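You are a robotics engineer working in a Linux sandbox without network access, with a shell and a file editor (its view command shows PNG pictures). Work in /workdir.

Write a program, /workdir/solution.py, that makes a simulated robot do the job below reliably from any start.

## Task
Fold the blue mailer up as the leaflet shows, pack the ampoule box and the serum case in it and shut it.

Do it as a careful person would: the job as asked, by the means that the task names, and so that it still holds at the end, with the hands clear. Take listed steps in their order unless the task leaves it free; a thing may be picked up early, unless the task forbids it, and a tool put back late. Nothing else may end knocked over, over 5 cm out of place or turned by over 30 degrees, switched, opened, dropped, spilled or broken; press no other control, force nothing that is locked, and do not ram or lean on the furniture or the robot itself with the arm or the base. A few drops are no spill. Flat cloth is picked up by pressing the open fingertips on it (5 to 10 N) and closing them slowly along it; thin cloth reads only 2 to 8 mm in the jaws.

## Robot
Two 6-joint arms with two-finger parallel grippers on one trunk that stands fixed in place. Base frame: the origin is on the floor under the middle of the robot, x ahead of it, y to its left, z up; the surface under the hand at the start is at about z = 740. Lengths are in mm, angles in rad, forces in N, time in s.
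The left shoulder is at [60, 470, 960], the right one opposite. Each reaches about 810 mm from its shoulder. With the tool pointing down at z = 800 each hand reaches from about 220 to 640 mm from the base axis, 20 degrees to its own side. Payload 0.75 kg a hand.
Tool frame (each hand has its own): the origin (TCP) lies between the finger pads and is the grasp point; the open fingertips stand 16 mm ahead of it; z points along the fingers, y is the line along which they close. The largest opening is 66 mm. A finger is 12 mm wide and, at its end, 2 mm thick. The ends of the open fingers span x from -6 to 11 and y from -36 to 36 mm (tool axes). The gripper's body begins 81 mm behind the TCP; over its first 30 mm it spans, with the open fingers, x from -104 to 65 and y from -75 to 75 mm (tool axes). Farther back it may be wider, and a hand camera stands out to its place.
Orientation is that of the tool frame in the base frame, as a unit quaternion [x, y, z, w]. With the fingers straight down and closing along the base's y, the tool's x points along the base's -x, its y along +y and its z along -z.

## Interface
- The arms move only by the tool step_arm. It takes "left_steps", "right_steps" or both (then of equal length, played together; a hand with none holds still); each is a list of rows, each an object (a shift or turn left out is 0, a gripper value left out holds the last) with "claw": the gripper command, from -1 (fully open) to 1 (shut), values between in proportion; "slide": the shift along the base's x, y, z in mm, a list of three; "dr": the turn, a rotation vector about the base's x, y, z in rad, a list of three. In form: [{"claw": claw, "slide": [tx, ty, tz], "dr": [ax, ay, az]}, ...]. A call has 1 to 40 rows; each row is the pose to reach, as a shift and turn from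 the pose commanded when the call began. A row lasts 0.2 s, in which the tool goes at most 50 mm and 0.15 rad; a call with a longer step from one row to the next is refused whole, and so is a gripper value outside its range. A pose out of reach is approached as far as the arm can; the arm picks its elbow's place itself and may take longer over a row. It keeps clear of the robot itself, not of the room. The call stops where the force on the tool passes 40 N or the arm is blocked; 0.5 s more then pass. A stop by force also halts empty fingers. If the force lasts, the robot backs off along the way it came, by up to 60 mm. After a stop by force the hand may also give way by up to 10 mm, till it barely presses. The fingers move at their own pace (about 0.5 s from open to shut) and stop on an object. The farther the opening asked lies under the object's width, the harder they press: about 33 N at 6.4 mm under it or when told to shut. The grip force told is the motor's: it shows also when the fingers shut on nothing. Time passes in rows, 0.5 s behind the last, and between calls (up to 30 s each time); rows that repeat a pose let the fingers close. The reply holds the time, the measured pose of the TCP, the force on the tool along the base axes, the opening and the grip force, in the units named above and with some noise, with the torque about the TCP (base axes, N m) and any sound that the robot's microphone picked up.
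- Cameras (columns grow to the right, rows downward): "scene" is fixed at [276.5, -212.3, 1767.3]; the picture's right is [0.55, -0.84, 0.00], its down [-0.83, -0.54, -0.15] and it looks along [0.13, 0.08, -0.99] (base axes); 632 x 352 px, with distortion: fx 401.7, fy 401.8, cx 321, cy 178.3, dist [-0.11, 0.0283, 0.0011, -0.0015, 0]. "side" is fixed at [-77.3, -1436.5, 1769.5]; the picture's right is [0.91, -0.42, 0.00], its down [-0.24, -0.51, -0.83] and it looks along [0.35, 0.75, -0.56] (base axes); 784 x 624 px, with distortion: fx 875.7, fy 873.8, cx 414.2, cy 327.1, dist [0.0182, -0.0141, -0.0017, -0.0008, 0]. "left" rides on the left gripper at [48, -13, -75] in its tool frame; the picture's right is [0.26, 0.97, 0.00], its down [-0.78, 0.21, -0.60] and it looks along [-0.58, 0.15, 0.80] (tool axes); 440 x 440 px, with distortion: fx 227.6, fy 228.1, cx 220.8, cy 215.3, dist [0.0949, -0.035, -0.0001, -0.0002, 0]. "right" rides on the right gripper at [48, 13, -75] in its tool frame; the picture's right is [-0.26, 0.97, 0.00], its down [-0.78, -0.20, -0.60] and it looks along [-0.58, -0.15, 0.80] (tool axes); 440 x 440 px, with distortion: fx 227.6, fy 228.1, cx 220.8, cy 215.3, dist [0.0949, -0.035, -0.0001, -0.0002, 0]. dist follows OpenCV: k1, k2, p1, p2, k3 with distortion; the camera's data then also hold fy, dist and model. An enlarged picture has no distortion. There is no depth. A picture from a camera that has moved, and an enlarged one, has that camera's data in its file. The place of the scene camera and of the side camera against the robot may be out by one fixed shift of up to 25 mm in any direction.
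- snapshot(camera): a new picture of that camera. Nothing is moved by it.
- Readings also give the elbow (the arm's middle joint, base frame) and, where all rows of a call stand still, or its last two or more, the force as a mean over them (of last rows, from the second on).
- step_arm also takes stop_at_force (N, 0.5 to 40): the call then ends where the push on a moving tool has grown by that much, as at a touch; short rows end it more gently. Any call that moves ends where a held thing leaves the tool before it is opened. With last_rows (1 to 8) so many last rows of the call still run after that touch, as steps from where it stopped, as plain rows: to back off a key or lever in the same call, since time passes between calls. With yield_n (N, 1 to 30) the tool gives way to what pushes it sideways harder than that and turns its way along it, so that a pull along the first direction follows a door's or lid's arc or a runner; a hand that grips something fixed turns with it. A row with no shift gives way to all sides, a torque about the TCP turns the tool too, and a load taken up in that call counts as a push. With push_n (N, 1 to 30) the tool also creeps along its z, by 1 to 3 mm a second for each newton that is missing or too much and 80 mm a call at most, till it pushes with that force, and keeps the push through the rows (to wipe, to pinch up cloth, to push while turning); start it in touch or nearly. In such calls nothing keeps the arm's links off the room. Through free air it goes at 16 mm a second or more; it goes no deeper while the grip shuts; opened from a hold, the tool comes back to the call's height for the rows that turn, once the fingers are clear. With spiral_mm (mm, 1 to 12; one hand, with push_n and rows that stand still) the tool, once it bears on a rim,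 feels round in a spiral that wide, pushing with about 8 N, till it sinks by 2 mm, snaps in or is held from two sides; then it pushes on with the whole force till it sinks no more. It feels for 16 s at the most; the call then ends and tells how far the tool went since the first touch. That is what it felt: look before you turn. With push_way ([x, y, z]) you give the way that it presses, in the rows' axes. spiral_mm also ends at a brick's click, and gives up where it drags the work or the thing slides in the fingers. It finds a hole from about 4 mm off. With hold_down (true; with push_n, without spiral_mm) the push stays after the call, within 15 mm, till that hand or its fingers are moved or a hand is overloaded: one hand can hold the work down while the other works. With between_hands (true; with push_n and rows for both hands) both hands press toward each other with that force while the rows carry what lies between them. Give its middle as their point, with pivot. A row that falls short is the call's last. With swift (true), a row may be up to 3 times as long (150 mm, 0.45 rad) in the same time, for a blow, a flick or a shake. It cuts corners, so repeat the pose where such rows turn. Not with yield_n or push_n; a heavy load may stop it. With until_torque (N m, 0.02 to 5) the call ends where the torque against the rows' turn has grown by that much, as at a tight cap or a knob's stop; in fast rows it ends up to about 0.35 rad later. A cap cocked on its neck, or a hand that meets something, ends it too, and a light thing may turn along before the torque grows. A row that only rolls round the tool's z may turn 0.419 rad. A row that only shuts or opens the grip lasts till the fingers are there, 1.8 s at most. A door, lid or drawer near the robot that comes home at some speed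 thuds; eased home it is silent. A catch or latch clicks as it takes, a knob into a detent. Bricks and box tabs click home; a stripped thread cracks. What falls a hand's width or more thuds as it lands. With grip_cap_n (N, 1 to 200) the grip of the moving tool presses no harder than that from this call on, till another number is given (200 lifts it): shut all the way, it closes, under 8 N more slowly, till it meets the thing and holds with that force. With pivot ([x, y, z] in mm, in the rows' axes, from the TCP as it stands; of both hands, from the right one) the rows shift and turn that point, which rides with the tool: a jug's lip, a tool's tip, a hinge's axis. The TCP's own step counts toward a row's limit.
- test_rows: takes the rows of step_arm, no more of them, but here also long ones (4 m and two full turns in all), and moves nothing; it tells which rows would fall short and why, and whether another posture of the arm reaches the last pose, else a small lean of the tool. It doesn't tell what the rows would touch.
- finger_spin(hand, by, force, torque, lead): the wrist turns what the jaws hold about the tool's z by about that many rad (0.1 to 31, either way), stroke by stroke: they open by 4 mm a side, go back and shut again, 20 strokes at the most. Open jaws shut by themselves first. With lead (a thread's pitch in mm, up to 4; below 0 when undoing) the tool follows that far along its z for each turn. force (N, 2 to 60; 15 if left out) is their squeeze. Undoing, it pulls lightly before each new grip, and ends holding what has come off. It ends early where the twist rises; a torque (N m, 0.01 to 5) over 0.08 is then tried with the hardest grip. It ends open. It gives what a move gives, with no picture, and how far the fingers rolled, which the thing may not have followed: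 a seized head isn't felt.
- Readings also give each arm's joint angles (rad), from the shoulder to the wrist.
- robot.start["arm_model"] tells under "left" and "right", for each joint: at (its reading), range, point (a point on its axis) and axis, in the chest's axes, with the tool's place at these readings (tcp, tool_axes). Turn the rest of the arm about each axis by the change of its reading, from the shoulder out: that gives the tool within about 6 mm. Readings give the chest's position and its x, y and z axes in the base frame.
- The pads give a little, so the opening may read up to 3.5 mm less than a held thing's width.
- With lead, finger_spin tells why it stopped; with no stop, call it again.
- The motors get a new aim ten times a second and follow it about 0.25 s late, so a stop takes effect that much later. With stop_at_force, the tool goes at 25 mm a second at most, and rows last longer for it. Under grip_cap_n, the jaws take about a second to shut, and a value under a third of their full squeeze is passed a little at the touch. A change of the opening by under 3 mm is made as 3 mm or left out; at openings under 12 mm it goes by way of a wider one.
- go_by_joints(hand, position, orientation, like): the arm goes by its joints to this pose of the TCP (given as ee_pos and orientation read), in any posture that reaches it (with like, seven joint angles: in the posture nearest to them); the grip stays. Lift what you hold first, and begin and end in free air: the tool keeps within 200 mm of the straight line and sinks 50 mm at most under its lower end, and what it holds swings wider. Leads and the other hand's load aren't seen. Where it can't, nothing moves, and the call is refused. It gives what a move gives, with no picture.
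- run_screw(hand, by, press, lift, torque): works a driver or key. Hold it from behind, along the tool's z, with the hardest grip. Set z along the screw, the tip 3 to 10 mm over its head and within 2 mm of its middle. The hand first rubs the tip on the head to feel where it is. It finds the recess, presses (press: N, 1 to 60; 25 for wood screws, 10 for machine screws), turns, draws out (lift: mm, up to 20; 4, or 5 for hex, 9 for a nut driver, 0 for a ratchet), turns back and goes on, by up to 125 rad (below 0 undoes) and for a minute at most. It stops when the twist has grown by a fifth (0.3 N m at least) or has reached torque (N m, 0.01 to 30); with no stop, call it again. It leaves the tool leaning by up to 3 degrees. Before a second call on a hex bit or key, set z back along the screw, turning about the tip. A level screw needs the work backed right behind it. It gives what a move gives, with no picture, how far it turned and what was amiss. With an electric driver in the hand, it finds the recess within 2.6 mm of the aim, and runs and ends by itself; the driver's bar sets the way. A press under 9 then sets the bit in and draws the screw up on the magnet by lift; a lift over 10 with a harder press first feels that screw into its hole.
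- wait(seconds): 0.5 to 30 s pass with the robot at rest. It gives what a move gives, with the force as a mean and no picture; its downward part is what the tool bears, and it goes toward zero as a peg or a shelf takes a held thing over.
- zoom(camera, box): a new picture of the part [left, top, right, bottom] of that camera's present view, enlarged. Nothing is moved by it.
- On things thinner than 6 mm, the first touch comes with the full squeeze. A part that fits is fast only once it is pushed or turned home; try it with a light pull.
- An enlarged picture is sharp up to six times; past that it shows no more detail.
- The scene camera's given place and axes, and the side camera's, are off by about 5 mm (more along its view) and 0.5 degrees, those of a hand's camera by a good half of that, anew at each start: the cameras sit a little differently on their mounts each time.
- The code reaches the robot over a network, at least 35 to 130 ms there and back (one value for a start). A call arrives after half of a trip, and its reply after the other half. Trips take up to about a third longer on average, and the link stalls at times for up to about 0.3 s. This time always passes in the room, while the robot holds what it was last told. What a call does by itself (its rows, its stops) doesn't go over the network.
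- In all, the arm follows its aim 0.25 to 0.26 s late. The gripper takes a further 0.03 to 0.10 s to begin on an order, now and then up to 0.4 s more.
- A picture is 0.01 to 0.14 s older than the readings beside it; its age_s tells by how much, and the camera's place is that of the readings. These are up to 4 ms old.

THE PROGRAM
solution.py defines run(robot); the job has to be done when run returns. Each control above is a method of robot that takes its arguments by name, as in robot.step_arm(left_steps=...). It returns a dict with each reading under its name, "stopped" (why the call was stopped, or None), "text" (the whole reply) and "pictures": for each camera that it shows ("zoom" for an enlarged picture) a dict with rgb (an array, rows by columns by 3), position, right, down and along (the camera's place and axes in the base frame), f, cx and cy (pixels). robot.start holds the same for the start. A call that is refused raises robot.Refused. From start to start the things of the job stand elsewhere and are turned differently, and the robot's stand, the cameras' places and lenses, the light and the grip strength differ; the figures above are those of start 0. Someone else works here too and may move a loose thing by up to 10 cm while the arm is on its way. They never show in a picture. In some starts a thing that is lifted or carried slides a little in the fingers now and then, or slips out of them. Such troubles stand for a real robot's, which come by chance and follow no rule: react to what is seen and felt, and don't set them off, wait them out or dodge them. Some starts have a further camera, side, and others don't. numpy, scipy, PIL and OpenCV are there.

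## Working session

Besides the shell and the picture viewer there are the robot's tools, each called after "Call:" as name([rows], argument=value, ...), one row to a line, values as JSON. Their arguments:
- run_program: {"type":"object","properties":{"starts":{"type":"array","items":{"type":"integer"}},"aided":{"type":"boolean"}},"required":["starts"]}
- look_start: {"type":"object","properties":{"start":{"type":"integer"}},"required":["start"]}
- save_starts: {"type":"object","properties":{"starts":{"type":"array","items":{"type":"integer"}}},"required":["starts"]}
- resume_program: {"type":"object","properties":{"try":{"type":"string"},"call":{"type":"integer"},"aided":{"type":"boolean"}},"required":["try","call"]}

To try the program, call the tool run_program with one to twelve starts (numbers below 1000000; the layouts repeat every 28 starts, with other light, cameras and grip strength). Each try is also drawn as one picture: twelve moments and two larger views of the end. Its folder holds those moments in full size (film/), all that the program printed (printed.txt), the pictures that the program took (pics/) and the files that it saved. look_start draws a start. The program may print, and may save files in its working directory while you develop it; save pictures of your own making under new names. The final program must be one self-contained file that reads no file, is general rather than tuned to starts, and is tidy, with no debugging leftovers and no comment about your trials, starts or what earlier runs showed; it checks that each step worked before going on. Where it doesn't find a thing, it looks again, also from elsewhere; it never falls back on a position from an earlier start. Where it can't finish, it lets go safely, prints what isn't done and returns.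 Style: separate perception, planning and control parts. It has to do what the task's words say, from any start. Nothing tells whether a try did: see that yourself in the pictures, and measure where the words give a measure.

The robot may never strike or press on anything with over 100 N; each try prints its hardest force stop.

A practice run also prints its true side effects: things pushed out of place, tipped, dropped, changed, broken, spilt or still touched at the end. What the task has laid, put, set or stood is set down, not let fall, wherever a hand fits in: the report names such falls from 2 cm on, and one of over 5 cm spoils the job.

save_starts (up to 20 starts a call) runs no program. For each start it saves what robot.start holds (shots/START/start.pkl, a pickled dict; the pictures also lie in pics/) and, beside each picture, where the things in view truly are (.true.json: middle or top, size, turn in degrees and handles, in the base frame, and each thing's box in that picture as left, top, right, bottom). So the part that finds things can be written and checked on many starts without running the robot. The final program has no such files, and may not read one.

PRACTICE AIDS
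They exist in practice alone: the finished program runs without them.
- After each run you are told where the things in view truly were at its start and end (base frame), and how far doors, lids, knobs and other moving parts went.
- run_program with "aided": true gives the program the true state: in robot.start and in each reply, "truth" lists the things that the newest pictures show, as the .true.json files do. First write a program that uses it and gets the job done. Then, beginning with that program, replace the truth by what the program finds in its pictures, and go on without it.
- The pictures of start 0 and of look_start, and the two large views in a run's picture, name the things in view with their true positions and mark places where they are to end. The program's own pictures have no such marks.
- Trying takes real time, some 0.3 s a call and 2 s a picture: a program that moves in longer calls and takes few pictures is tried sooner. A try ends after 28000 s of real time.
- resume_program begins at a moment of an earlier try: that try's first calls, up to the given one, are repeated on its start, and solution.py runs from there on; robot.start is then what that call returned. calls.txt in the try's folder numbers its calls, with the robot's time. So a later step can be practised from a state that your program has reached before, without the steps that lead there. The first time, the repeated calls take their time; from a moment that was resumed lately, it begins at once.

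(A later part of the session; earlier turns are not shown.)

```bash
cd /workdir/dev/v2; cat d_plan.py | tail -n +331
```

```text
def ear_edge(bench, wall, angle, ear=100):
    """The point of an ear's top edge on which a cinching finger lies."""
    return bench.on(wall + ' ear', [134.8, 108.9 if wall == 'back' else -108.9, 1.5], {wall: angle, wall + ' ear': ear})


def across(bench, rear, fore):
    """The pose and the opening with which the fingers lie on two such points."""
    opening, y = min(OPEN, np.linalg.norm(rear - fore) - 5), unit(rear - fore)
    R = axes(np.cross(y, np.cross(pointing(180, 70.5, 0)[:, 2], y)), -y)
    return bench.pose(R, rear - R @ [14.4, -2.5, -25], -opening / 2), opening


def plan_cinch(bench):
    """Lays the fingers on the top edges of one side's ears and closes them: that stands both walls upright and holds the mailer."""
    back, front, back_ear, front_ear = (bench.angle(part) for part in ('back', 'front', 'back ear', 'front ear'))
    fore = ear_edge(bench, 'front', front, front_ear)
    spanned = next((a for a in np.arange(back, 95) if np.linalg.norm(ear_edge(bench, 'back', a, back_ear) - fore) < 71), 95)

    def hooked(angle, lift, up=0.0):
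        rear, way = ear_edge(bench, 'back', angle, back_ear) + UP * up, fore - ear_edge(bench, 'back', spanned, back_ear)
        way[2] = fore[2] + lift + up - rear[2]
        return across(bench, rear, rear + unit(way) * 71)[0]

    closing = [across(bench, ear_edge(bench, 'back', a, b), ear_edge(bench, 'front', c, d))
               for a, b, c, d in dense([(spanned, back_ear, front, front_ear), (96, 100, 89, 100)], 8)[1:]]
    return [Stroke(shifted(hooked(back, 11, 45), bench.vec([30, 0, 0])), OPEN), Stroke(hooked(back, 11, 10), pace=15, settle=True),
            Stroke([hooked(back, 11, up) for up in (5, 0, 0, 0)], push=np.outer([0, 1, 3, 4], -UP)),
            Stroke([hooked(angle, 11) for angle in np.linspace(back, spanned, 8)], push=-UP * 4),
            Stroke([hooked(spanned, lift) for lift in (7, 3, 0, -1, -1)], push=np.outer([4, 4, 5, 6, 7], -UP)),
            Stroke([T for T, _ in closing], [opening for _, opening in closing], push=np.outer(np.linspace(8, 14, 8), -UP))]


def walls_ready(bench, leeway):
    """A side flap rolls only between walls that lean out a very little: else it lands on their ears, or on their top edges."""
    return abs(bench.angle('front') - 86.8) < 2.3 + leeway and abs(bench.angle('back') - 87.3) < 2.3 + leeway


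def plan_trim(bench, T, opening):
    """Moves the cinching fingers, and with them the ears under them, so as to set both walls as a side flap needs them."""
    have = np.array([bench.angle('back'), bench.angle('front')])
    (A, wide), (B, wanted) = (across(bench, ear_edge(bench, 'back', back), ear_edge(bench, 'front', front))
                              for back, front in (have, have + np.clip([87.3, 86.8] - have, -3, 3)))
    goal = frame(B[:3, :3] @ A[:3, :3].T @ T[:3, :3], T[:3, 3] + B[:3, 3] - A[:3, 3])
    change = math.copysign(max(abs(wanted - wide), 3.2), wanted - wide)
    return [Stroke([blend(T, goal, t) for t in (0.25, 0.5, 0.75, 1)], opening + change if abs(wanted - wide) > 1.9 else None, dwell=2)]


def under_flap(bench, outer, inner, along, off):
    """A point behind a side flap's inner wall; inner is the sum of its two upper creases."""
    return bench.on('inner', [161.1 + along, 0, 1.5 - off], {'outer': outer, 'top': inner / 2, 'inner': inner / 2})


def plan_raise_side(bench):
    """Wedges a finger deep under a side flap and raises the outer wall; then the finger goes up the flap and bends it inward."""
    def at(X, Z, tilt=52):
        return bench.pose(pointing(178, tilt, 90, np.interp(Z, [15, 60], [0, 8])), [X, -15, Z], 33)

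    low = np.clip(bench.lift('inner', 221.6, 0) / 2, 3.5, 7)
    raising = [at(93.2 + 86 * math.cos(angle), 1.5 + 86 * math.sin(angle)) for angle in np.radians(np.linspace(8, 95, 22))]
    keys = [(86, 87, 52), (79, 98, 52), (67, 97, 52), (55, 89, 52), (47, 78, 50), (44, 67, 48)][:6 if bench.upright() > 83 else 4]
    bending = [at(*key) for key in dense(keys, 3)[1:]]
    return [Stroke(at(255, 70), OPEN), Stroke(at(236, low + 8), pace=15, settle=True), Stroke([at(228, low), at(205, low), at(181, 9)], pace=5),
            Stroke(raising + bending), Stroke([at(55, 92), at(85, 112), at(150, 120), at(220, 110)], pace=15)]


def astride(bench, height, opening=9.0, tilt=0.0):
    """The pose with one finger down the outside of an upright side wall, and the other one in the box."""
    return bench.pose(pointing(180, tilt, 90, 14), [96, 0, height], max(opening, 9) / 2)


def plan_roll_side(bench):
    """Rolls a side flap over the ears and down into the box, and ends with its two walls between the fingers.

    A finger behind the inner wall rolls it; a flap that is curled already is stood up by a finger behind its outer wall."""
    def behind(outer, inner, opening=OPEN, off=2.5):
        overhang = 21 * math.tan(rad(max(0, 109 - outer - inner)))
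        tip = under_flap(bench, outer, inner, np.interp(inner, [90, 140], [39, 45]), off + overhang)
        return bench.pose(pointing(180, np.interp(inner, [100, 140], [8, 0]), 90, 14), tip, -opening / 2)

    def forked(outer):
        tip = bench.on('outer', [np.interp(outer, [50, 90], [151, 146]), 0, -1], {'outer': outer})
        return bench.pose(pointing(180, np.interp(outer, [65, 90], [19, 10]), 90, 14), tip, 28)

    first, closing = np.array([bench.angle('outer'), bench.angle('top') + bench.angle('inner')]), [60, 54, 49, 44, 40]
    if first[1] < 75:
        keys = [first + ((90, 95) - first) * share for share in (0, 0.25, 0.5, 0.75, 1)] + [(90, 120), (90, 140)]
        path, near = [behind(*key) for key in dense(keys, 3)], [shifted(behind(*first, off=25), UP * 25), behind(*first, off=12)]
        opening, down = OPEN, [behind(90, 140, opening) for opening in closing]
    else:
        path = [forked(outer) for outer in np.linspace(first[0], 90, 12)]
        near = [shifted(path[0], bench.vec([8, 0, up])) for up in (60, 25)]
        path, opening, closing = [shifted(path[0], bench.vec([6, 0, 2]))] + path, 56, [56, 52, 48, 44, 40]
        down = [blend(path[-1], behind(90, 140, 40), share) for share in np.linspace(0.2, 1, 5)]
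    squeeze = plan_squeeze(bench)[1]
    return [Stroke(shifted(near[0], bench.vec([60, -20, 15])), opening), Stroke(near, pace=15, settle=True), Stroke(path, pace=15),
            Stroke(down + squeeze.poses, closing + squeeze.opening, push=squeeze.push)]


def plan_squeeze(bench):
    """Eases the grip on a rolled flap and squeezes its two walls together, with the inner fingertip low on the inner one."""
    openings = [36, 32, 28, 24, 20, 16, 12, 8, 4, 0, 0, 0]
    poses = [astride(bench, np.interp(opening, [20, 36], [21, 28]), opening, np.interp(opening, [20, 36], [-6, 0])) for opening in openings]
    return [Stroke(astride(bench, 30, 42), 42, pace=10, dwell=3), Stroke(poses, openings, push=-UP * 2)]


def plan_latch(bench):
    """Presses a squeezed flap down, so that its tabs go into their slots."""
    return [Stroke(astride(bench, height, tilt=tilt), push=-UP * force, dwell=2) for height, tilt, force in ((20, -2, 8), (18, 2, 14), (16, 4, 22))]


def plan_unhand_side(bench, opening):
    return [Stroke(astride(bench, 26, opening - 20), opening, pace=30, dwell=3),
            Stroke([astride(bench, 115, opening - 20), shifted(astride(bench, 115), bench.vec([130, -20, 0]))], pace=20)]


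def plan_seat(bench):
    """Presses a rolled wall's top strip down."""
    def at(X, Y, Z):
        return bench.pose(pointing(180, 0, 90, 14), [X, Y, Z])

    return [Stroke(at(200, -20, 110), SHUT), Stroke([at(87, 0, 100), at(87, 0, 75)], pace=20, settle=True),
            Stroke([at(87, 0, 70)] + [at(87, 0, WALL_TOP + 1)] * 5, push=np.outer([0, 0, 6, 14, 20, 20], -UP)),
            Stroke([at(87, 0, 70), at(87, 0, 100), at(200, -20, 110)], pace=25)]


def plan_pinch_fold(at, first, top, away):
    """Pinches a flap and turns it about its crease; at(angle, off) is the pose for that, drawn off the flap by so much."""
    rest = first + 0.53 * (top - first)
    return [Stroke(shifted(at(first, 35), away), 36), Stroke(at(first, 35), pace=25, settle=True), Stroke(at(first, 0), pace=10),
            Stroke(at(first, 0), SHUT, dwell=3), Stroke([at(angle, 0) for angle in (*np.linspace(first, top, 17)[1:], *np.linspace(top, rest, 8))]),
            Stroke(at(rest, 0), 26, dwell=2), Stroke([at(rest, 32), shifted(at(rest, 32), away)], pace=20)]


def lid_lean(bench):
    return bench.angle('back') + bench.angle('lid') - 90


def plan_tuck(bench):
    def at(angle, off):
        return bench.pose(pointing(180, 88, 0, angle + lid_lean(bench)), bench.on('tuck', [58 + off, 264.9, 1.5], {'tuck': angle}))

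    return plan_pinch_fold(at, bench.angle('tuck'), 112, bench.vec([75, 0, 0]))


def plan_bend_wing(bench, top):
    """Bends a wing with fingers that come from above; they lean away from the tuck where that is bent already."""
    def at(angle, off):
        R = pointing(180 - angle, 27 if bench.angle('tuck') > 20 else 10, 180, lid_lean(bench))
        return bench.pose(R, bench.on('wing', [121, 203 + off, 1.5], {'wing': angle}))

    return plan_pinch_fold(at, bench.angle('wing'), top, bench.vec([80, 0, 0]))


def plan_wing(bench, dwell):
    """Sweeps a wing in and squeezes it flat against the lid, so that it springs back to a right angle."""
    R = pointing(180, 72, 180)

    def at(angle, opening=OPEN):
        point = [81.6 + np.interp(angle, [60, 120], [42, 36]), np.interp(angle, [60, 120], [181, 188]), -2]
        return bench.pose(R, bench.on('wing', point, {'wing': angle}), opening / 2)

    first, aside = bench.angle('wing') - 50, bench.vec([85, 0, 20])
    squeeze = [(135, 54), (138, 42), (145, 30), (155, 21), (165, 14), (170, 10)]
    leave = [(160, 30), (140, 50), (120, OPEN), (100, OPEN), (85, OPEN), (70, OPEN)]
    return [Stroke(shifted(at(first), aside), OPEN), Stroke(at(first), pace=20, settle=True),
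            Stroke([at(angle) for angle in np.linspace(first + 10, 135, 15)]),
            Stroke([at(*key) for key in squeeze + squeeze[-1:]], [opening for _, opening in squeeze] + [SHUT], dwell=dwell),
            Stroke([at(*key) for key in leave], [opening for _, opening in leave]), Stroke(shifted(at(70), aside), pace=25)]


def plan_shut(bench):
    """Two plans: one finger pushes the lid while the other keeps the tuck bent, until that is inside; then the lid is pushed home."""
    def turn(lid):
        return pointing(180, 12, 0, np.interp(lid, [0, 50], [0, 18]))

    def on_lid(lid, Y):
        return bench.on('lid', [20, Y, -1.5], {'lid': lid})

    def span(lid, tuck):
        """The point on the tuck, and the opening and the place on the lid for the other finger."""
        point = bench.on('tuck', [20, 266.9, -1.5], {'lid': lid, 'tuck': tuck})
        ways = np.column_stack([turn(lid)[:, 1], on_lid(lid, 120) - on_lid(lid, 121)])
        opening, along = np.linalg.solve(ways[1:], (on_lid(lid, 120) - point)[1:])
        return point, np.clip(opening, 20, OPEN), 120 + along

    def forked(lid, tuck, opening=None):
        point, needed, _ = span(lid, tuck)
        return bench.pose(turn(lid), point, -(opening or needed) / 2)

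    lid, tuck = bench.angle('lid'), bench.angle('tuck')
    keys = [(lid + 3, 100)] + [key for key in ((lid + 12, 108), (35, 110), (45, 114)) if lid + 11 < key[0] < 50]
    keys = dense(keys + [(max(53, lid + 5), 122), (max(58, lid + 6), 122), (63, 122), (68, 114)], 4)
    _, opening, Y = span(*keys[-1])

    def pushing(lid, opening=OPEN):
        return bench.pose(turn(lid), on_lid(lid, Y), opening / 2)

    first, widen = forked(lid, tuck, 56), np.linspace(opening, OPEN, 3)
    guide = [Stroke(shifted(first, bench.vec([60, 15, 50])), 56), Stroke(shifted(first, UP * 30), pace=20, settle=True),
             Stroke([forked(lid, angle, 56) for angle in np.linspace(tuck, 95, 5)]),
             Stroke([forked(*key) for key in keys], [span(*key)[1] for key in keys])]
    home = [Stroke([pushing(68, opening) for opening in widen], widen), Stroke([pushing(angle) for angle in np.linspace(70, 90, 8)]),
            Stroke(pushing(90), push=-UP * 8, dwell=15), Stroke([pushing(88), pushing(60)], pace=5), Stroke(shifted(pushing(60), UP * 50), pace=20)]
    return guide, home


def plan_press_lid(bench):
    def at(Z):
        return bench.pose(pointing(180, 0, 90, 10), [0, -42, Z])

    return [Stroke(at(140), 50), Stroke(at(105), pace=20, settle=True), Stroke(at(68), pace=6),
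            Stroke([at(66), at(64), at(64), at(64)], push=np.outer([2, 5, 10, 10], -UP)), Stroke([at(66), at(120)], pace=6)]


def grasp_pose(block, way):
    """Fingers across a block's width; way tells which of its ends the hand faces, and how far the hand leans along it."""
    R = rot(UP, rad(heading(block.T) + way[0])) @ pointing(180, 0, 90, way[1])
    return frame(R, block.T[:3, 3] - R @ [2.5, 0, 16] - UP * (block.size[2] / 2 - 3.5))


def placing_pose(hand, load, place, leans):
    """The tool's pose that sets a load on a place, as level as the allowed leans of the hand let it."""
    def pose(turn):
        R = (place @ lying(0, 0, 0, turn) @ inv(load.T))[:3, :3]
        lean = math.asin(R[2, 0])
        R = R @ rot(EY, np.clip(lean, *np.radians(leans)) - lean)
        pts = np.vstack([load.corners(), [[-3, 0, 17], [8, 0, 17]]]) @ R.T
        return frame(R, place[:3, 3] - [*(R @ load.T[:3, 3])[:2], pts[:, 2].min()])

    return max(map(pose, (0, 180)), key=lambda T: ease(hand, [T, shifted(T, UP * 90)]) + 0.5 * T[0, 0])


def easiest_way(hand, block):
    def merit(way):
        T = grasp_pose(block, way)
        return ease(hand, [T, shifted(T, UP * 100)]) + 0.05 * T[0, 0] + 0.02 * way[1]

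    return max(itertools.product((90, -90), (14, 5, -4)), key=merit)


def in_the_way(block):
    """Whether a block lies where the flat blank and the hands beside it have to go."""
    x, y, _ = block.corners().T
    return bool(np.any((y > -365) & (y < np.interp(x, [440, 500], [290, 175]))))


def leaves_room(block):
    """Whether a block, given in the mailer's frame, lies in the box and clear of the lid's flaps."""
    X, Y, Z = block.corners().T
    return np.abs(X).max() < 76 and Y.min() > -53 and Y.max() < 60 and Z.max() < 57 and np.ptp(X) < 66


def plan_shove(bench, start, end):
    """Pushes what lies in the box away from the hand's side, with the back of the shut fingers."""
    def at(X, Z):
        return bench.pose(pointing(180, 8, 90, 14), [X, 4, Z])

    return [Stroke(at(190, 110), SHUT), Stroke([at(start + 15, 100), at(start + 15, 30)], pace=20, settle=True),
            Stroke([at(start + 12, 11), at(end + 5.5, 11), at(start + 15, 14)], pace=5), Stroke([at(start + 15, 100), at(190, 110)], pace=25)]
```

```bash
cd /workdir/dev/v2; cat e_control.py; cat f_job.py | head -250
```

```text
# ====================================================================== control

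class Setback(Exception):
    """Something went wrong that a new attempt may put right."""


class Rig:
    """Both arms and the cameras. Poses and joint angles are true ones: the errors that the pictures have shown are allowed for.

    aim holds the joint readings wanted, and cmd the pose commanded, which leads the aim by the joints' sag and friction."""
    FRICTION = np.array([2.5, 18.0, 9.0, 4.0, 4.0, 4.0]) / 1000
    SAG = np.array([0.0, -22.0, -3.0, 0.0, 0.0, 0.0]) / 1000
    STIFFNESS = np.array([130.0, 250.0, 300.0, 50.0, 80.0, 10.0])

    def __init__(self, robot, sight):
        self.robot, self.sight, self.now = robot, sight, robot.start
        self.cmd = {h: self.read_pose(h) for h in HANDS}
        self.aim = {h: self.read_joints(h) for h in HANDS}
        self.bias = {h: self.SAG.copy() for h in HANDS}
        self.way = {h: np.zeros(6) for h in HANDS}
        self.cap = {h: 200 for h in HANDS}
        self.load = {h: None for h in HANDS}
        self.clicks = 0
        self.scene = self.snapshot('scene')

    def read_pose(self, hand):
        return frame(Rot.from_quat(self.now[hand + '_orientation']).as_matrix(), self.now[hand + '_ee_pos'])

    def read_joints(self, hand):
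        return np.delete(np.array(self.now[hand + '_joint angles']), 2)

    def opening(self, hand):
        return self.now[hand + '_opening']

    def pose(self, hand):
        return self.sight.tool(hand, self.read_joints(hand))

    def joints(self, hand):
        return self.sight.joints(hand, self.aim[hand])

    def target(self, hand):
        return self.sight.tool(hand, self.aim[hand])

    def posture(self, hand, T):
        return posture(hand, shifted(T, -self.sight.errors[hand][12:]))

    def room(self, hand):
        other = OTHER[hand]
        return Room(hand, self.sight.mailer, hull(self.pose(other), self.opening(other)), self.load[hand])

    def rows(self, hand, path, opening=None):
        """For each posture: the readings aimed at, the way in which each joint drags, the pose to command and the opening."""
        out, last, way = [], self.aim[hand], self.way[hand]
        for q, width in zip(self.sight.readings(hand, path), np.broadcast_to(opening, len(path))):
            way, last = np.clip(way + (q - last) / 0.002, -1, 1), q
            out.append((q, way, ARMS[hand].forward(q + self.bias[hand] + way * self.FRICTION), width))
        return out

    def stroke_rows(self, hand, stroke):
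        poses = polyline(self.target(hand), stroke.poses, stroke.pace) if stroke.pace else stroke.poses
        path = np.array([self.posture(hand, T) for T in poses])
        if stroke.push is not None:
            path += [ARMS[hand].torques(q, force) / self.STIFFNESS for q, force in zip(path, np.broadcast_to(stroke.push, (len(path), 3)))]
        rows = self.rows(hand, path, stroke.opening)
        return rows + rows[-1:] * stroke.dwell

    def step(self, hand, T, opening):
        row = {'slide': (T[:3, 3] - self.cmd[hand][:3, 3]).tolist(), 'dr': rotvec(T[:3, :3] @ self.cmd[hand][:3, :3].T).tolist()}
        return row if opening is None else {**row, 'claw': float(np.clip(1 - opening / 33, -1, 1))}

    def play(self, rows, cap=200):
        """Plays rows of equal number for one hand or both, in as many calls as that takes."""
        rows = {hand: list(part) for hand, part in rows.items()}
        while any(rows.values()):
            last, steps, taken = dict(self.cmd), {hand: [] for hand in rows}, 0
            for together in zip(*rows.values()):
                parts = max(len(line(last[hand], row[2], 49.0, 0.148)) for hand, row in zip(rows, together))
                if taken and any(len(part) + parts > 40 for part in steps.values()):
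                    break
                for hand, (_, _, T, opening) in zip(rows, together):
                    steps[hand] += [self.step(hand, blend(last[hand], T, (k + 1) / parts), opening) for k in range(parts)]
                    last[hand] = T
                taken += 1
            options = {'grip_cap_n': cap} if any(self.cap[hand] != cap for hand in rows) else {}
            self.now = self.robot.step_arm(**{hand + '_steps': part for hand, part in steps.items()}, **options)
            self.clicks += sum('click' in line for line in self.now['text'].splitlines() if line.startswith('heard'))
            for hand, part in rows.items():
                self.aim[hand], self.way[hand], self.cmd[hand], _ = part[taken - 1]
                self.cap[hand] = cap
            if self.now['stopped']:
                taken = self.after_stop(rows, taken)
            rows = {hand: part[taken:] for hand, part in rows.items()}

    def after_stop(self, rows, taken):
        """The number of rows done, where the stop was only for a flap that got away from the fingers."""
        for hand in rows:
            self.aim[hand], self.cmd[hand] = self.read_joints(hand), self.read_pose(hand)
        if 'left the tool' not in self.now['stopped'] or any(self.load[hand] is not None for hand in rows):
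            raise Setback(self.now['stopped'])
        return max(1, int(np.argmin([np.linalg.norm(row[0] - self.aim[hand]) for row in rows[hand][:taken]])))

    def settle(self, hand, gain):
        """In free air, takes what is left of the joints' error into their bias."""
        self.bias[hand] = np.clip(self.bias[hand] + gain * (self.aim[hand] - self.read_joints(hand)), -0.06, 0.06)

    def perform(self, hand, strokes):
        for stroke in strokes:
            self.play({hand: self.stroke_rows(hand, stroke)}, stroke.cap)
            if stroke.settle:
                self.settle(hand, 0.7)

    def swing(self, hand, path, opening=None):
        self.play({hand: self.rows(hand, path, opening)})
        self.settle(hand, 0.4)

    def travel(self, hand, T, opening=None):
        """Goes to a pose by a free way."""
        if gap(self.target(hand), T) @ np.array([1, 100]) > 1:
            self.swing(hand, self.room(hand).route(self.joints(hand), self.posture(hand, T), max(self.opening(hand), opening or 0)), opening)

    def approach(self, hand, plan):
        """Makes sure that a plan is within reach, and goes to its start."""
        for stroke in plan:
            for T in stroke.poses:
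                self.posture(hand, T)
        self.travel(hand, plan[0].poses[0], plan[0].opening)

    def anchor(self, hand):
        """Goes to the rest pose by the joints, after which the commanded pose is known exactly."""
        q = self.sight.readings(hand, self.posture(hand, rest_pose(hand)))
        T = ARMS[hand].forward(q)
        self.now = self.robot.go_by_joints(hand=hand, position=T[:3, 3].tolist(), orientation=Rot.from_matrix(T[:3, :3]).as_quat().tolist(),
                                           like=np.insert(q, 2, 0.0).tolist())
        self.cmd[hand], self.aim[hand] = T, q

    def wait(self, seconds):
        self.now = self.robot.wait(seconds=seconds)

    def snapshot(self, name):
        return Camera(self.robot.snapshot(camera=name)['pictures'][name])

    def view(self, name):
        return View(name, self.snapshot(name), self.sight.grey[name], self.read_joints(name) if name in HANDS else None)

    def overview(self, pts, margin=25):
        """The scene camera's picture, enlarged round the points."""
        pts = np.vstack([pts + corner * 2 * margin for corner in Block.CORNERS])
        box = self.scene.box_round(pts, self.scene.T @ nudge(self.sight.mount['scene']))
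        return View('scene', Camera(self.robot.zoom(camera='scene', box=box)['pictures']['zoom']), self.sight.grey['scene'])


# ====================================================================== the job

NEAR_PLACE, FAR_PLACE = lying(322, -70, TABLE_Z, -90), lying(380, -60, TABLE_Z, -90)
SPARE_PLACES = {'left': lying(555, 245, TABLE_Z, 45), 'right': lying(400, -470, TABLE_Z, 0)}
WALLS = ('back', 'front')


class Failed(Exception):
    pass


def within(A, B, distance, angle):
    apart = gap(A, B)
    return apart[0] < distance and apart[1] < rad(angle)


class Job:
    """The steps of the job. Each is looked at when it is done, and done again where it has not worked."""

    def __init__(self, robot):
        self.sight = Sight()
        self.rig = Rig(robot, self.sight)
        self.place = NEAR_PLACE
        self.holds = {}
        self.held_at = None
        self.shaken = False
        self.trims = 0
        self.gripped = None

    def stages(self):
        return [('finding the mailer', self.survey), ('making room', self.make_room), ('easing the side flaps', self.ease_flaps),
                ('raising the back wall', self.raise_back), ('folding the front wall', self.fold_front), ('folding the back wall', self.fold_back),
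                ('folding the ears in', self.fold_ears), ('folding the right wall', lambda: self.fold_side('right', 'floor end', 'ears')),
                ('folding the left wall', lambda: self.fold_side('left', 'wall top', 'wall top')),
                ('packing the ampoule box', self.pack_ampoules), ('packing the serum case', self.pack_serum),
                ("folding the lid's flaps", self.fold_lid_flaps), ('shutting the lid', self.shut)]

    def bench(self, hand):
        return Bench(hand, self.sight.mailer)

    # ------------------------------------------------------------------ looking

    def overview(self):
        return self.rig.overview(np.vstack(self.sight.mailer.outlines()))

    def whole_table(self):
        return self.rig.view('scene')

    def find_blank(self):
        view = self.whole_table()
        mailer, share = self.sight.search(view, Mailer(FAR_PLACE))
        if share < 0.4:
            raise Setback('the flat mailer is not in sight')
        self.sight.mailer = self.sight.refine([view], mailer, 10, {}, [6, 4, 3]).mailer

    def survey(self):
        """Finds the flat blank, and measures the errors of the arms and cameras by looking at it from many sides."""
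        rig, sight = self.rig, self.sight
        for hand in HANDS:
            rig.anchor(hand)
        sight.grey['scene'] = table_colour([rig.snapshot('scene')])
        for _ in self.attempts(4):
            with self.guarded():
                self.find_blank()
                views = [self.overview()]
                for hand in HANDS:
                    shots = []
                    for q in survey_postures(hand, sight.mailer):
                        rig.swing(hand, joint_line(rig.joints(hand), q), OPEN)
                        shots.append((rig.snapshot(hand), rig.read_joints(hand)))
                    rig.swing(hand, joint_line(rig.joints(hand), posture(hand, rest_pose(hand))))
                    sight.grey[hand] = table_colour([cam for cam, _ in shots])
                    views += [View(hand, cam, sight.grey[hand], joints) for cam, joints in shots]
                if sight.calibrate(views + [self.overview()]):
                    return

    def look(self, hand, parts=()):
        """Measures the mailer with the scene camera and a free hand's; the named creases may stand anywhere."""
        names = [self.bench(hand).name(part) for part in parts]
        for _ in range(3):
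            guess, views, found = self.sight.mailer, [], False
            for T in self.rig.room(hand).vantages(guess.middle(names or ['base'])):
                self.rig.travel(hand, T, OPEN)
                views = (views or [self.overview()]) + [self.rig.view(hand)]
                fit = self.sight.follow(views, self.sight.mailer, [crease_ways(name) for name in names], self.whole_table)
                if fit.share() > 0.55:
                    self.sight.mailer, found = fit.mailer, not any(fit.amiss(*carried_by([name])) for name in names)
                if fit.sure(names) or len(views) > 3 or not within(self.sight.mailer.T, guess.T, 30, 15):
                    break
            if not found:
                raise Setback('the mailer is not clearly seen')
            if within(self.sight.mailer.T, guess.T, 30, 15):
                return

    def glance(self):
        """Measures the mailer with the scene camera alone; tells whether it lies where it did."""
        mailer = self.sight.mailer
        fit = self.sight.follow([self.overview()], mailer, [], self.whole_table)
        if fit.share() < 0.55:
            raise Setback('the mailer is not clearly seen')
        unmoved = within(fit.mailer.T, mailer.T, 7, 3)
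        self.sight.mailer = mailer if unmoved else fit.mailer
        return unmoved

    def find(self, name):
        """Looks for a thing to pack from one place after another."""
        for hand, T in lookouts(HANDS if name == 'ampoule box' else HANDS[::-1]):
            self.rig.travel(hand, T, OPEN)
            views = [self.whole_table(), self.rig.view(hand)]
            near = self.sight.spot(views, name)
            block = None if near is None else self.sight.block(views, name, near)
            if block is not None:
                return block
            self.rig.travel(hand, rest_pose(hand))
        raise Setback('the %s is not in sight' % name)

    def inspect(self, hand, name, near):
        block = self.sight.block([self.rig.overview(near[None], 80), self.rig.view(hand)], name, near)
        if block is None:
            raise Setback('the %s is not where it was' % name)
        return block

    # ------------------------------------------------------------------ attempts

    def attempts(self, count):
        self.trouble = 'it did not come out right'
        yield from range(count)
        raise Failed(self.trouble)

    @contextlib.contextmanager
    def guarded(self):
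        """After a setback, takes the hands away, so that the attempt can be made again."""
        try:
            yield
        except (Setback, Unreachable) as trouble:
            self.trouble, self.shaken = str(trouble), True
            self.withdraw()

    def withdraw(self):
        """Sets down what is carried, lets go and takes both hands to their rest poses."""
        rig = self.rig
        for hand in sorted(HANDS, key=lambda hand: hand in self.holds):
            if rig.load[hand] is not None:
                with contextlib.suppress(Setback, Unreachable):
                    self.set_down(hand, SPARE_PLACES[hand], 100)
            loosen = [] if hand in self.holds else [Stroke(shifted(rig.pose(hand), UP * 2), rig.opening(hand) + 12, pace=20, dwell=2)]
            self.forget_hold(hand)
            rig.load[hand] = None
            for _ in range(3):
                with contextlib.suppress(Setback, Unreachable):
                    if rig.room(hand).clearance(rig.pose(hand), rig.opening(hand)) < 15:
                        strokes, loosen = loosen + plan_release(rig.pose(hand)), []
                        rig.perform(hand, strokes)
                    rig.travel(hand, rest_pose(hand), OPEN)
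                    rig.anchor(hand)
                    break

    # ------------------------------------------------------------------ holding and moving the mailer

    def forget_hold(self, hand):
        """Ears that are let go spring back, and so do the walls, unless the other side is rolled."""
        if self.holds.pop(hand, None) == 'ears':
            self.expect(hand, {'back ear': 77, 'front ear': 75})
            if self.bench(OTHER[hand]).angle('outer') < 80:
                self.expect(hand, {'back': 59, 'front': 60})

    def release(self, hand):
        if hand in self.holds:
            self.rig.perform(hand, plan_release(self.rig.pose(hand), 35 if self.holds[hand] == 'ears' else 10))
            self.forget_hold(hand)
        self.rig.travel(hand, rest_pose(hand), OPEN)

    def release_both(self):
        for hand in sorted(HANDS, key=lambda hand: hand in self.holds):
            self.release(hand)

    def press(self, hand, hold, T):
        plan = plan_hold(T, hold)
        self.rig.approach(hand, plan)
        if not self.holds and not self.glance():
            raise Setback('the mailer has moved')
        self.rig.perform(hand, plan[1:])
        self.holds[hand], self.held_at = hold, self.sight.mailer.T

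    def square(self, distance=18, angle=6):
        """Slides the mailer to its place under both hands, if it is farther from there than given."""
        if self.shaken:
            self.look('right')
            self.shaken = False
        for _ in range(4):
            if within(self.sight.mailer.T, self.place, distance, angle):
                return
            self.release_both()
            grips, moves = plan_slide(self.sight.mailer, self.place)
            if not grips:
                return
            for hand, (hold, T) in grips.items():
                self.press(hand, hold, T)
            self.rig.play({hand: self.rig.stroke_rows(hand, Stroke([move @ T for move in moves], push=-UP * 12)) for hand, (_, T) in grips.items()})
            self.sight.mailer = self.sight.mailer.placed(moves[-1] @ self.sight.mailer.T)
            self.release_both()
            self.look('right')

    def move_to(self, place):
        self.place = place
        for _ in self.attempts(4):
            with self.guarded():
                self.look('right')
                return self.square(9, 3)

    def holding(self, hand, hold):
        slipped = hold == 'ears' and self.bench(hand).upright() < 78
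        return self.holds == {hand: hold} and within(self.held_at, self.sight.mailer.T, 9, 4) and not slipped

    def hold(self, hand, hold):
        """Has one hand hold the mailer in the given way, unless it already does."""
        if not self.holding(hand, hold):
            self.release_both()
            self.square()
            if hold == 'ears':
                self.cinch(hand)
            else:
                self.press(hand, hold, hold_pose(self.bench(hand), hold)[0])

    def cinch(self, hand):
        self.hold(OTHER[hand], 'floor middle')
        self.look(hand, WALLS)
        self.work(hand, plan_cinch, {'back': 87, 'front': 87, 'back ear': 100, 'front ear': 100})
        self.holds[hand], self.trims = 'ears', 0
        self.release(OTHER[hand])

    def trim(self, hand):
        self.rig.perform(hand, plan_trim(self.bench(hand), self.rig.target(hand), self.rig.opening(hand)))
        self.expect(hand, {'back': 87, 'front': 87})
        self.trims += 1

    # ------------------------------------------------------------------ folding

    def expect(self, hand, angles):
        bench = self.bench(hand)
        self.sight.mailer = bench.mailer.folded({bench.name(part): angle for part, angle in angles.items()})

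    def work(self, hand, planner, outcome, *args):
        plan = planner(self.bench(hand), *args)
        self.rig.approach(hand, plan)
        self.rig.perform(hand, plan[1:])
        self.expect(hand, outcome)
```

```bash
cd /workdir/dev/v2; cat f_job.py | tail -n +251; cat z_dev.py; cat mk.py
```

```text
    def fold(self, hand, hold, parts, done, act, count=7):
        """While the other hand holds the mailer, the hand acts on the named creases until a look shows that they are done."""
        for attempt in self.attempts(count + 1):
            with self.guarded():
                self.hold(OTHER[hand], hold)
                self.look(hand, parts)
                if done(self.bench(hand)):
                    return
                if attempt < count and self.holding(OTHER[hand], hold):
                    act(self.bench(hand))

    def ease_flap(self, hand, hold):
        self.fold(hand, hold, ['outer'], lambda bench: bench.lift('inner', 221.6, 0) > 8,
                  lambda bench: self.work(hand, plan_pry, {'top': 8, 'inner': 4}, 'inner'))

    def ease_flaps(self):
        for hand in HANDS:
            self.ease_flap(hand, 'floor side')

    def raise_back(self):
        for _ in self.attempts(3):
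            if self.bench('right').lift('wing', 134.8, 192) < 7:
                self.fold('right', 'lid', ['wing'], lambda bench: bench.lift('wing', 134.8, 192) > 7,
                          lambda bench: self.work('right', plan_pry, {'wing': 12}, 'wing'))
            self.fold('right', 'floor front', ['back', 'wing'], lambda bench: bench.angle('back') > 24 or bench.lift('wing', 134.8, 192) < 5,
                      lambda bench: self.work('right', plan_back, {'back': 35}, 96))
            if self.sight.mailer.angles['back'] > 24:
                return self.move_to(FAR_PLACE)

    def fold_front(self):
        def act(bench):
            if bench.angle('front') < 7:
                self.work('right', plan_pry, {'front': 14}, 'front')
            else:
                self.work('right', plan_front, {'front': 69})

        self.fold('right', 'floor back', ['front'], lambda bench: bench.angle('front') > 58, act, 10)

    def fold_back(self):
        self.fold('right', 'inner wall', ['back', 'wing'], lambda bench: bench.angle('back') > 56,
                  lambda bench: self.work('right', plan_back, {'back': 65}, 142))

    def fold_ears(self):
        for hand, wall in itertools.product(HANDS[::-1], WALLS):
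            self.fold(hand, 'floor middle', [wall, wall + ' ear'], lambda bench: bench.angle(wall + ' ear') > 64,
                      lambda bench: self.work(hand, plan_ear, {wall + ' ear': 75}, wall))

    def raise_side(self, hand, hold):
        def act(bench):
            if bench.lift('inner', 221.6, 0) < 5:
                self.work(hand, plan_pry, {'top': 8, 'inner': 4}, 'inner')
            else:
                self.work(hand, plan_raise_side, {'outer': 45, 'top': 25, 'inner': 9})

        self.fold(hand, hold, ['outer'], lambda bench: bench.angle('outer') > 30, act)

    def roll(self, hand):
        """Rolls a side flap, and squeezes and presses it until its tabs are heard to click."""
        rig, bench = self.rig, self.bench(hand)
        clicks = rig.clicks
        self.work(hand, plan_roll_side, {'outer': 48, 'top': 60, 'inner': 40})
        for attempt in range(3):
            if attempt:
                rig.perform(hand, plan_squeeze(bench))
            if rig.opening(hand) < 24:
                rig.perform(hand, plan_latch(bench))
            if rig.clicks > clicks:
                break
        if rig.opening(hand) < 24:
            self.expect(hand, {'outer': 90, 'top': 86, 'inner': 94, 'back ear': 90, 'front ear': 90, 'back': 88, 'front': 89})
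        rig.perform(hand, plan_unhand_side(bench, 30 if rig.clicks > clicks else 56))

    def roll_side(self, hand, hold):
        def rolled(bench):
            return bench.angle('outer') > 84 and bench.angle('top') + bench.angle('inner') > 165

        def act(bench):
            if bench.angle('wing') > 4:
                self.work(hand, plan_bend_wing, {'wing': 0}, -10 - bench.angle('wing'))
            elif hold != 'ears' or walls_ready(bench, 0.7 * self.trims):
                self.roll(hand)
            elif self.trims < 2:
                self.trim(OTHER[hand])
            else:
                self.release_both()

        self.fold(hand, hold, [*WALLS, 'outer', 'wing'], rolled, act, 14)
        with self.guarded():
            self.work(hand, plan_seat, {})

    def fold_side(self, hand, first_hold, second_hold):
        self.raise_side(hand, first_hold)
        self.roll_side(hand, second_hold)

    def fold_wing(self, hand):
        def act(bench):
            if bench.angle('wing') < 24:
                top = 72 if bench.angle('tuck') > 20 else 104
                self.work(hand, plan_bend_wing, {'wing': top / 2}, top)
            else:
                self.work(hand, plan_wing, {'wing': 95}, 2 if bench.angle('wing') < 70 else 25)

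        self.fold(hand, 'wall top, aslant', ['lid', 'wing'], lambda bench: bench.angle('wing') > 86, act)

    def fold_lid_flaps(self):
        self.fold_wing('left')
        self.fold('right', 'wall top, aslant', ['lid', 'tuck'], lambda bench: bench.angle('tuck') > 45,
                  lambda bench: self.work('right', plan_tuck, {'tuck': 56}))
        self.fold_wing('right')

    def shut(self):
        for _ in self.attempts(6):
            with self.guarded():
                if lid_lean(self.bench('right')) > 72:
                    self.work('right', plan_press_lid, {'lid': 90})
                else:
                    self.close_lid()
                self.release_both()
                self.rig.wait(5)
                self.look('right', ['lid', 'tuck'])
                if lid_lean(self.bench('right')) > 86:
                    return

    def close_lid(self):
        self.hold('left', 'wall top, aslant')
        self.look('right', ['lid', 'tuck'])
        guide, home = plan_shut(self.bench('right'))
        self.rig.approach('right', guide + home)
        self.rig.perform('right', guide[1:])
        self.rig.perform('left', plan_release(self.rig.pose('left')))
        self.holds.clear()
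        self.rig.perform('right', home)
        self.sight.mailer = self.sight.mailer.folded({'lid': 90, 'tuck': 90, 'left wing': 90, 'right wing': 90})

    # ------------------------------------------------------------------ the things to pack

    def pick(self, name):
        """Grips a thing and lifts it a little; gives the hand that holds it."""
        rig, block = self.rig, self.find(name)
        hand = 'left' if block.T[1, 3] > self.sight.mailer.T[1, 3] else 'right'
        self.release(OTHER[hand])
        way = easiest_way(hand, block)
        opening = OPEN if self.sight.mailer.distance(block.T[None, :3, 3])[0] > 20 else block.size[1] + 8
        rig.travel(hand, shifted(grasp_pose(block, way), UP * 90), opening)
        for height in (30, 0):
            seen = self.inspect(hand, name, block.T[:3, 3]).facing(block)
            if not within(seen.T, block.T, 30, 25):
                raise Setback('the %s has moved' % name)
            block = seen
            rig.perform(hand, [Stroke(shifted(grasp_pose(block, way), UP * height), pace=10, settle=height > 0)])
        rig.perform(hand, [Stroke(grasp_pose(block, way), block.size[1] - 6, dwell=4)])
        rig.load[hand] = Block(inv(rig.pose(hand)) @ block.T, block.size)
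        self.gripped = rig.load[hand], rig.view(hand)
        return hand

    def check_load(self, hand):
        """Makes sure that the hand still holds its load, and measures how that has slid in the fingers."""
        rig = self.rig
        if abs(rig.opening(hand) - rig.load[hand].size[1]) > 4.5:
            rig.load[hand] = None
            raise Setback('the %s hand holds nothing' % hand)
        rig.load[hand] = self.sight.slid(*self.gripped, rig.view(hand)) or rig.load[hand]

    def set_down(self, hand, place, height, leans=(-8, 30)):
        """Carries the load at the given height over a place, and sets it down there."""
        def goal(up):
            self.check_load(hand)
            return shifted(placing_pose(hand, rig.load[hand], place, leans), UP * up)

        rig = self.rig
        rise = goal(height)[2, 3] - rig.target(hand)[2, 3]
        rig.perform(hand, [Stroke(shifted(rig.target(hand), UP * rise), pace=15)])
        rig.travel(hand, goal(height))
        rig.perform(hand, [Stroke(goal(height - 15), pace=10, settle=True)])
        rig.perform(hand, [Stroke(goal(28), pace=12)])
        T = goal(0)
        rig.perform(hand, [Stroke(shifted(T, UP * 10), pace=8), Stroke(T, pace=4)])
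        rig.load[hand] = None
        rig.perform(hand, [Stroke(T, rig.opening(hand) + 7, dwell=3), Stroke(shifted(T, UP * 40), pace=10), Stroke(shifted(T, UP * 100), pace=25)])

    def make_room(self):
        """Sets aside what lies where the blank and the hands have to go, and slides the blank within reach of both hands."""
        for name in GOODS:
            for _ in self.attempts(5):
                with self.guarded():
                    if not in_the_way(self.find(name)):
                        break
                    hand = self.pick(name)
                    self.set_down(hand, SPARE_PLACES[hand], 70)
                    self.release(hand)
        self.move_to(NEAR_PLACE)

    def packed(self, hand, name, X):
        """Where a thing lies in the box, in the mailer's frame."""
        block = self.inspect(hand, name, apply(self.sight.mailer.T, [X, 4, 12]))
        return Block(inv(self.sight.mailer.T) @ block.T, block.size)

    def pack(self, name, X):
        for _ in self.attempts(6):
            with self.guarded():
                self.release_both()
                self.square()
                self.look('left' if X < 0 else 'right')
                hand = self.pick(name)
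                self.set_down(hand, self.sight.mailer.T @ lying(X, 4, BOARD, 90), 100, (8, 24))
                block = self.packed(hand, name, X)
                if leaves_room(block):
                    return block

    def pack_ampoules(self):
        block = self.pack('ampoule box', -27)
        for _ in self.attempts(4):
            with self.guarded():
                self.release('left')
                self.look('right')
                self.work('right', plan_shove, {}, block.corners()[:, 0].max(), -18)
                self.look('right')
                block = self.packed('right', 'ampoule box', -44)
                if block.corners()[:, 0].max() < -11:
                    return

    def pack_serum(self):
        self.pack('serum case', 24)


def run(robot):
    job = Job(robot)
    stages = job.stages()
    for number, (name, stage) in enumerate(stages):
        try:
            stage()
        except Exception as trouble:
            print('Stopped while %s: %s.' % (name, trouble))
            print('Not done: %s.' % '; '.join(name for name, _ in stages[number:]))
            break
    else:
        print('The mailer is folded, packed and shut.')
        job.withdraw()


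# ---------------------------------------------------------------- development only
import pickle, sys, traceback, time
np.set_printoptions(precision=1, suppress=True, linewidth=200)
TRUTH, MARKS, LOOKS, FRESH = {}, {}, [], {}
def short(n): return ''.join(w[0] for w in n.split()).upper() if ' ' in n else n
def mine(n): return n.replace('blue mailer ', '').replace(' wall top', ' top').replace(' wall', '').replace('lid wing', 'wing').replace(' flap', '')
class Spy:
    def __init__(self, robot):
        self._r = robot; self.start = robot.start; self.Refused = robot.Refused; self.n = RESUME['n'] if RESUME else 0; self.t = 0
    def __getattr__(self, name):
        def call(**k):
            self.n += 1
            if self.t > PEEK.get('until', 2300): raise KeyboardInterrupt
            r = getattr(self._r, name)(**k); self.t = r.get('time', self.t)
            for t in r.get('truth', []): TRUTH[mine(t['name'])] = FRESH[mine(t['name'])] = t
            if r.get('stopped'): print('   STOPPED call', self.n, r['stopped'][:110], r['left_wrist_force'], r['right_wrist_force'], [f.name for f in traceback.extract_stack()[-7:-3]])
            for l in r.get('text', '').split('\n'):
                if l.startswith('heard'): print('   call', self.n, l[:80])
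            return r
        return call
def told(job, names=()):
    m = job.sight.mailer; t = FRESH.get('blue mailer'); s = 'at %.0f %.0f %.0f' % (*m.T[:2, 3], heading(m.T))
    if t: s += ' err %.1f %.1f %.1f' % (*(m.T[:2, 3] - t['centre'][:2]), heading(m.T) - t['yaw']) + (' TILT %d' % t['tilt'] if t['tilt'] else '')
    tr = {n: t['now'] for n, t in FRESH.items() if 'now' in t}; A = dict(m.angles)
    for h in HANDS:
        A[h + ' inner'] += A.pop(h + ' top')
        if h + ' inner' in tr: tr[h + ' inner'] += TRUTH.get(h + ' top', {}).get('now', 0)
    names = list(names) + [n.replace('outer', 'inner') for n in names if 'outer' in n]
    for n in A:
        if n in names or (n in tr and abs(tr[n] - A[n]) > 5): s += ' %s%s=%.0f/%s' % ('' if n in names else '*', short(n), A[n], '%.0f' % tr[n] if n in tr else '?')
    return s
_follow = Sight.follow
def follow(self, views, guess, doubts, whole):
    t0 = time.process_time(); fit = _follow(self, views, guess, doubts, whole); self.last = (fit, len(views), time.process_time() - t0)
    LOOKS.append(dict(n=SPY.n, views=[(v.name, cv2.imencode('.png', v.cam.rgb)[1], v.cam.T, v.cam.K, v.cam.dist, v.joints) for v in views], guess=(guess.T, guess.angles), doubts=[list(w[0])[0] for w in doubts],
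                      truth=dict(FRESH), old=dict(TRUTH), sight=(self.grey, self.errors, self.mount), fit=(fit.mailer.T, fit.mailer.angles)))
    return fit
Sight.follow = follow
_look = Job.look
def look(self, hand, parts=(), *a, **k):
    FRESH.clear()
    try: _look(self, hand, parts, *a, **k)
    finally:
        names = [self.bench(hand).name(p) for p in parts]; fit, n, cpu = self.sight.last
        print(' %d look %s v%d sh %.2f%s' % (SPY.n, hand[0], n, fit.share(), ''.join(' %.2f~%.1f' % (fit.share(carried_by([k])), fit.error[k]) for k in names)), told(self, names))
Job.look = look
def wrap_log(cls, name, text):
    f = getattr(cls, name)
    def g(self, *a, **k):
        print(' %d' % SPY.n, text(self, *a)); return f(self, *a, **k)
    setattr(cls, name, g)
wrap_log(Job, 'work', lambda s, h, p, o, *a: '> %s %s %s' % (h, p.__name__[5:], a or ''))
wrap_log(Job, 'trim', lambda s, h: '> %s trims from opening %.1f' % (h, s.rig.opening(h)))
wrap_log(Job, 'roll', lambda s, h: '> %s rolls' % h)
wrap_log(Job, 'press', lambda s, h, hold, T: '> %s holds %s' % (h, hold))
wrap_log(Job, 'withdraw', lambda s: 'WITHDRAW ' + getattr(s, 'trouble', '')[:90])
_check = Job.check_load
def check_load(self, hand):
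    FRESH.clear(); T = self.rig.pose(hand)
    try: _check(self, hand)
    finally:
        load = self.rig.load[hand]; t = min((TRUTH[n] for n in GOODS if n in TRUTH), key=lambda t: np.linalg.norm(T[:3, 3] - t['centre'])) if TRUTH else None
        print(' %d grip %.1f' % (SPY.n, self.rig.opening(hand)), 'held', load and (load.T[:3, 3], '%.0f' % deg(math.acos(min(1, (T @ load.T)[2, 2])))), t and ('true', apply(inv(T), t['centre']), t['tilt']))
Job.check_load = check_load
_block = Sight.block
def block(self, views, name, near, *a):
    b = _block(self, views, name, near, *a); t = TRUTH.get(name)
    LOOKS.append(dict(n=SPY.n, views=[(v.name, cv2.imencode('.png', v.cam.rgb)[1], v.cam.T, v.cam.K, v.cam.dist, v.joints) for v in views], guess=(self.mailer.T, self.mailer.angles), block=(name, near), old=dict(TRUTH), sight=(self.grey, self.errors, self.mount)))
    print(' %d  %s' % (SPY.n, name), None if b is None else '%s %.0f' % (b.T[:3, 3], heading(b.T)), t and ('true', t['centre'], t['yaw'], t['tilt']))
    return b
Sight.block = block
def mark(job, index):
    rig, S = job.rig, job.sight; rig.wait(0.5)
    MARKS[index] = dict(n=SPY.n, index=index, state=pickle.dumps(({k: v for k, v in rig.__dict__.items() if k in ('cmd', 'aim', 'bias', 'way', 'cap')}, (S.grey, S.errors, S.mount), S.mailer and (S.mailer.T, S.mailer.angles),
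                                                                  {k: v for k, v in job.__dict__.items() if k not in ('rig', 'sight', 'gripped')})))
    pickle.dump(MARKS, open('marks.pkl', 'wb'))
_stages = Job.stages
def stages(job):
    first = 0
    if RESUME:
        r, (job.sight.grey, job.sight.errors, job.sight.mount), m, j = pickle.loads(RESUME['state']); job.rig.__dict__.update(r); job.__dict__.update(j); job.sight.mailer = Mailer(*m); first = RESUME['index']
    def wrapped(i, name, f):
        def g():
            if i > first: mark(job, i)
            print('== %d %s (call %d, t %.0f)' % (i, name, SPY.n, SPY.t)); sys.stdout.flush()
            try: f()
            except (Failed, Setback, Unreachable): raise
            except Exception: traceback.print_exc(file=sys.stdout); raise
        return name, g
    return [wrapped(i, n, f) for i, (n, f) in enumerate(_stages(job)) if first <= i <= LAST]
Job.stages = stages
FILM = []
def film(rgb, tag):
    im = cv2.resize(np.ascontiguousarray(rgb[:, :, ::-1]), (int(300 * rgb.shape[1] / rgb.shape[0]), 300), interpolation=cv2.INTER_AREA)
    x = max(0, (im.shape[1] - 380) // 2); im = np.ascontiguousarray(im[:, x:x + 380]); im = np.pad(im, ((0, 0), (0, 380 - im.shape[1]), (0, 0)))
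    cv2.putText(im, tag, (5, 20), 0, 0.6, (0, 255, 255), 2); FILM.append(im); ims = FILM[-16:]; ims = ims + [0 * im] * (-len(ims) % 4)
    cv2.imwrite('sheet.png', np.vstack([np.hstack(ims[i:i + 4]) for i in range(0, len(ims), 4)]))
def peek(rig, hand, tag, cam='side', w=130):
    M = rig.sight.mailer.T; FRESH.clear()
    try: c = rig.snapshot(cam)
    except Exception: cam = 'scene'; c = rig.snapshot(cam)
    p = rig.pose(hand)[:3, 3]; z = rig.robot.zoom(camera=cam, box=c.box_round(np.array([p + c.T[:3, 0] * w * a * 1.25 + c.T[:3, 1] * w * b for a in (-1, 1) for b in (-1, 1)]), c.T))
    film(z['pictures']['zoom']['rgb'], tag); t = FRESH.get('blue mailer')
    print('   peek', tag, 'tcp', apply(inv(M), p), 'off', M[:3, :3].T @ (p - rig.target(hand)[:3, 3]), 'F', M[:3, :3].T @ rig.now[hand + '_wrist_force'], 'op', rig.opening(hand), t and (t['centre'], t['yaw'], t['tilt']),
          ' '.join('%s=%d' % (short(n), t['now']) for n, t in sorted(FRESH.items()) if 'now' in t and any(k in n for k in PEEK['parts'])))
_perform = Rig.perform
STROKES = open('strokes.txt', 'w')
def perform(self, hand, strokes):
    who = [f.name for f in traceback.extract_stack()[-5:-1] if f.name not in ('g', '<lambda>')][-2:]
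    for i, s in enumerate(strokes):
        if not hasattr(s, 'peek'):
            try: _perform(self, hand, [s])
            finally:
                M = self.sight.mailer.T; p = self.pose(hand)[:3, 3]
                print(SPY.n, hand[0], '/'.join(who), i, 'tcp', apply(inv(M), p), 'off', M[:3, :3].T @ (p - self.target(hand)[:3, 3]), 'F', M[:3, :3].T @ self.now[hand + '_wrist_force'], 'op', self.opening(hand),
                      'other %.0f' % np.linalg.norm(self.now[OTHER[hand] + '_wrist_force']), file=STROKES); STROKES.flush()
            continue
        rows = self.stroke_rows(hand, s)
        for k in range(0, len(rows), PEEK['every']):
            try: self.play({hand: rows[k:k + PEEK['every']]}, s.cap)
            finally: peek(self, hand, '%s %d' % (s.peek, k), PEEK.get('cam', 'side'), PEEK.get('w', 130))
        if s.settle: self.settle(hand, 0.7)
Rig.perform = perform
def peeking(name, which):
    f = globals()[name]
    def g(*a):
        plan = f(*a); flat = plan if isinstance(plan, list) else sum(plan, [])
        for i in which: flat[i].peek = i
        return plan
    g.__name__ = name; globals()[name] = g
for _n, _w in PEEK.get('plans', {}).items(): peeking(_n, _w)
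if PEEK.get('once'):
    def _att(self, count):
        self.trouble = 'once'; yield from range(min(count, PEEK['once'])); raise Failed('once')
    Job.attempts = _att
_run = run
def run(robot):
    global SPY
    SPY = Spy(robot); f = open('log.txt', 'w'); old = sys.stdout; sys.stdout = f
    try: _run(SPY)
    except KeyboardInterrupt: print('OUT OF TIME')
    except Exception: traceback.print_exc(file=f)
    finally:
        print('end call', SPY.n, 't %.0f cpu %.0f' % (SPY.t, time.process_time())); sys.stdout = old; f.close(); pickle.dump(LOOKS, open('looks.pkl', 'wb'))
        print(''.join(open('log.txt').readlines()[-4:])[-300:])
#!/usr/bin/env python3
"""mk.py final | mk.py [last stage] [run stage] : assemble solution.py"""
import os,sys,pickle,glob,py_compile
D='/workdir/dev/v2/'
src=''.join(open(D+f).read() for f in ('a_math.py','b_model.py','c_see.py','d_plan.py','e_control.py','f_job.py'))
if sys.argv[1:2]!=['final']:
    res=None
    if len(sys.argv)>2:
        d=glob.glob('/workdir/runs/%03d_*'%int(sys.argv[2]))[0]; res=pickle.load(open(d+'/marks.pkl','rb'))[int(sys.argv[3])]
        print('try',d.split('/')[-1],'call',res['n'])
    src+='\nimport pickle\nRESUME = pickle.loads(%r)\nLAST = %d\n'%(pickle.dumps(res),int(sys.argv[1]) if len(sys.argv)>1 else 99)+'PEEK = %s\n'%os.environ.get('PEEK','{}')+open(D+'z_dev.py').read()
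open('/workdir/solution.py','w').write(src); py_compile.compile('/workdir/solution.py',doraise=True); print('ok')
```

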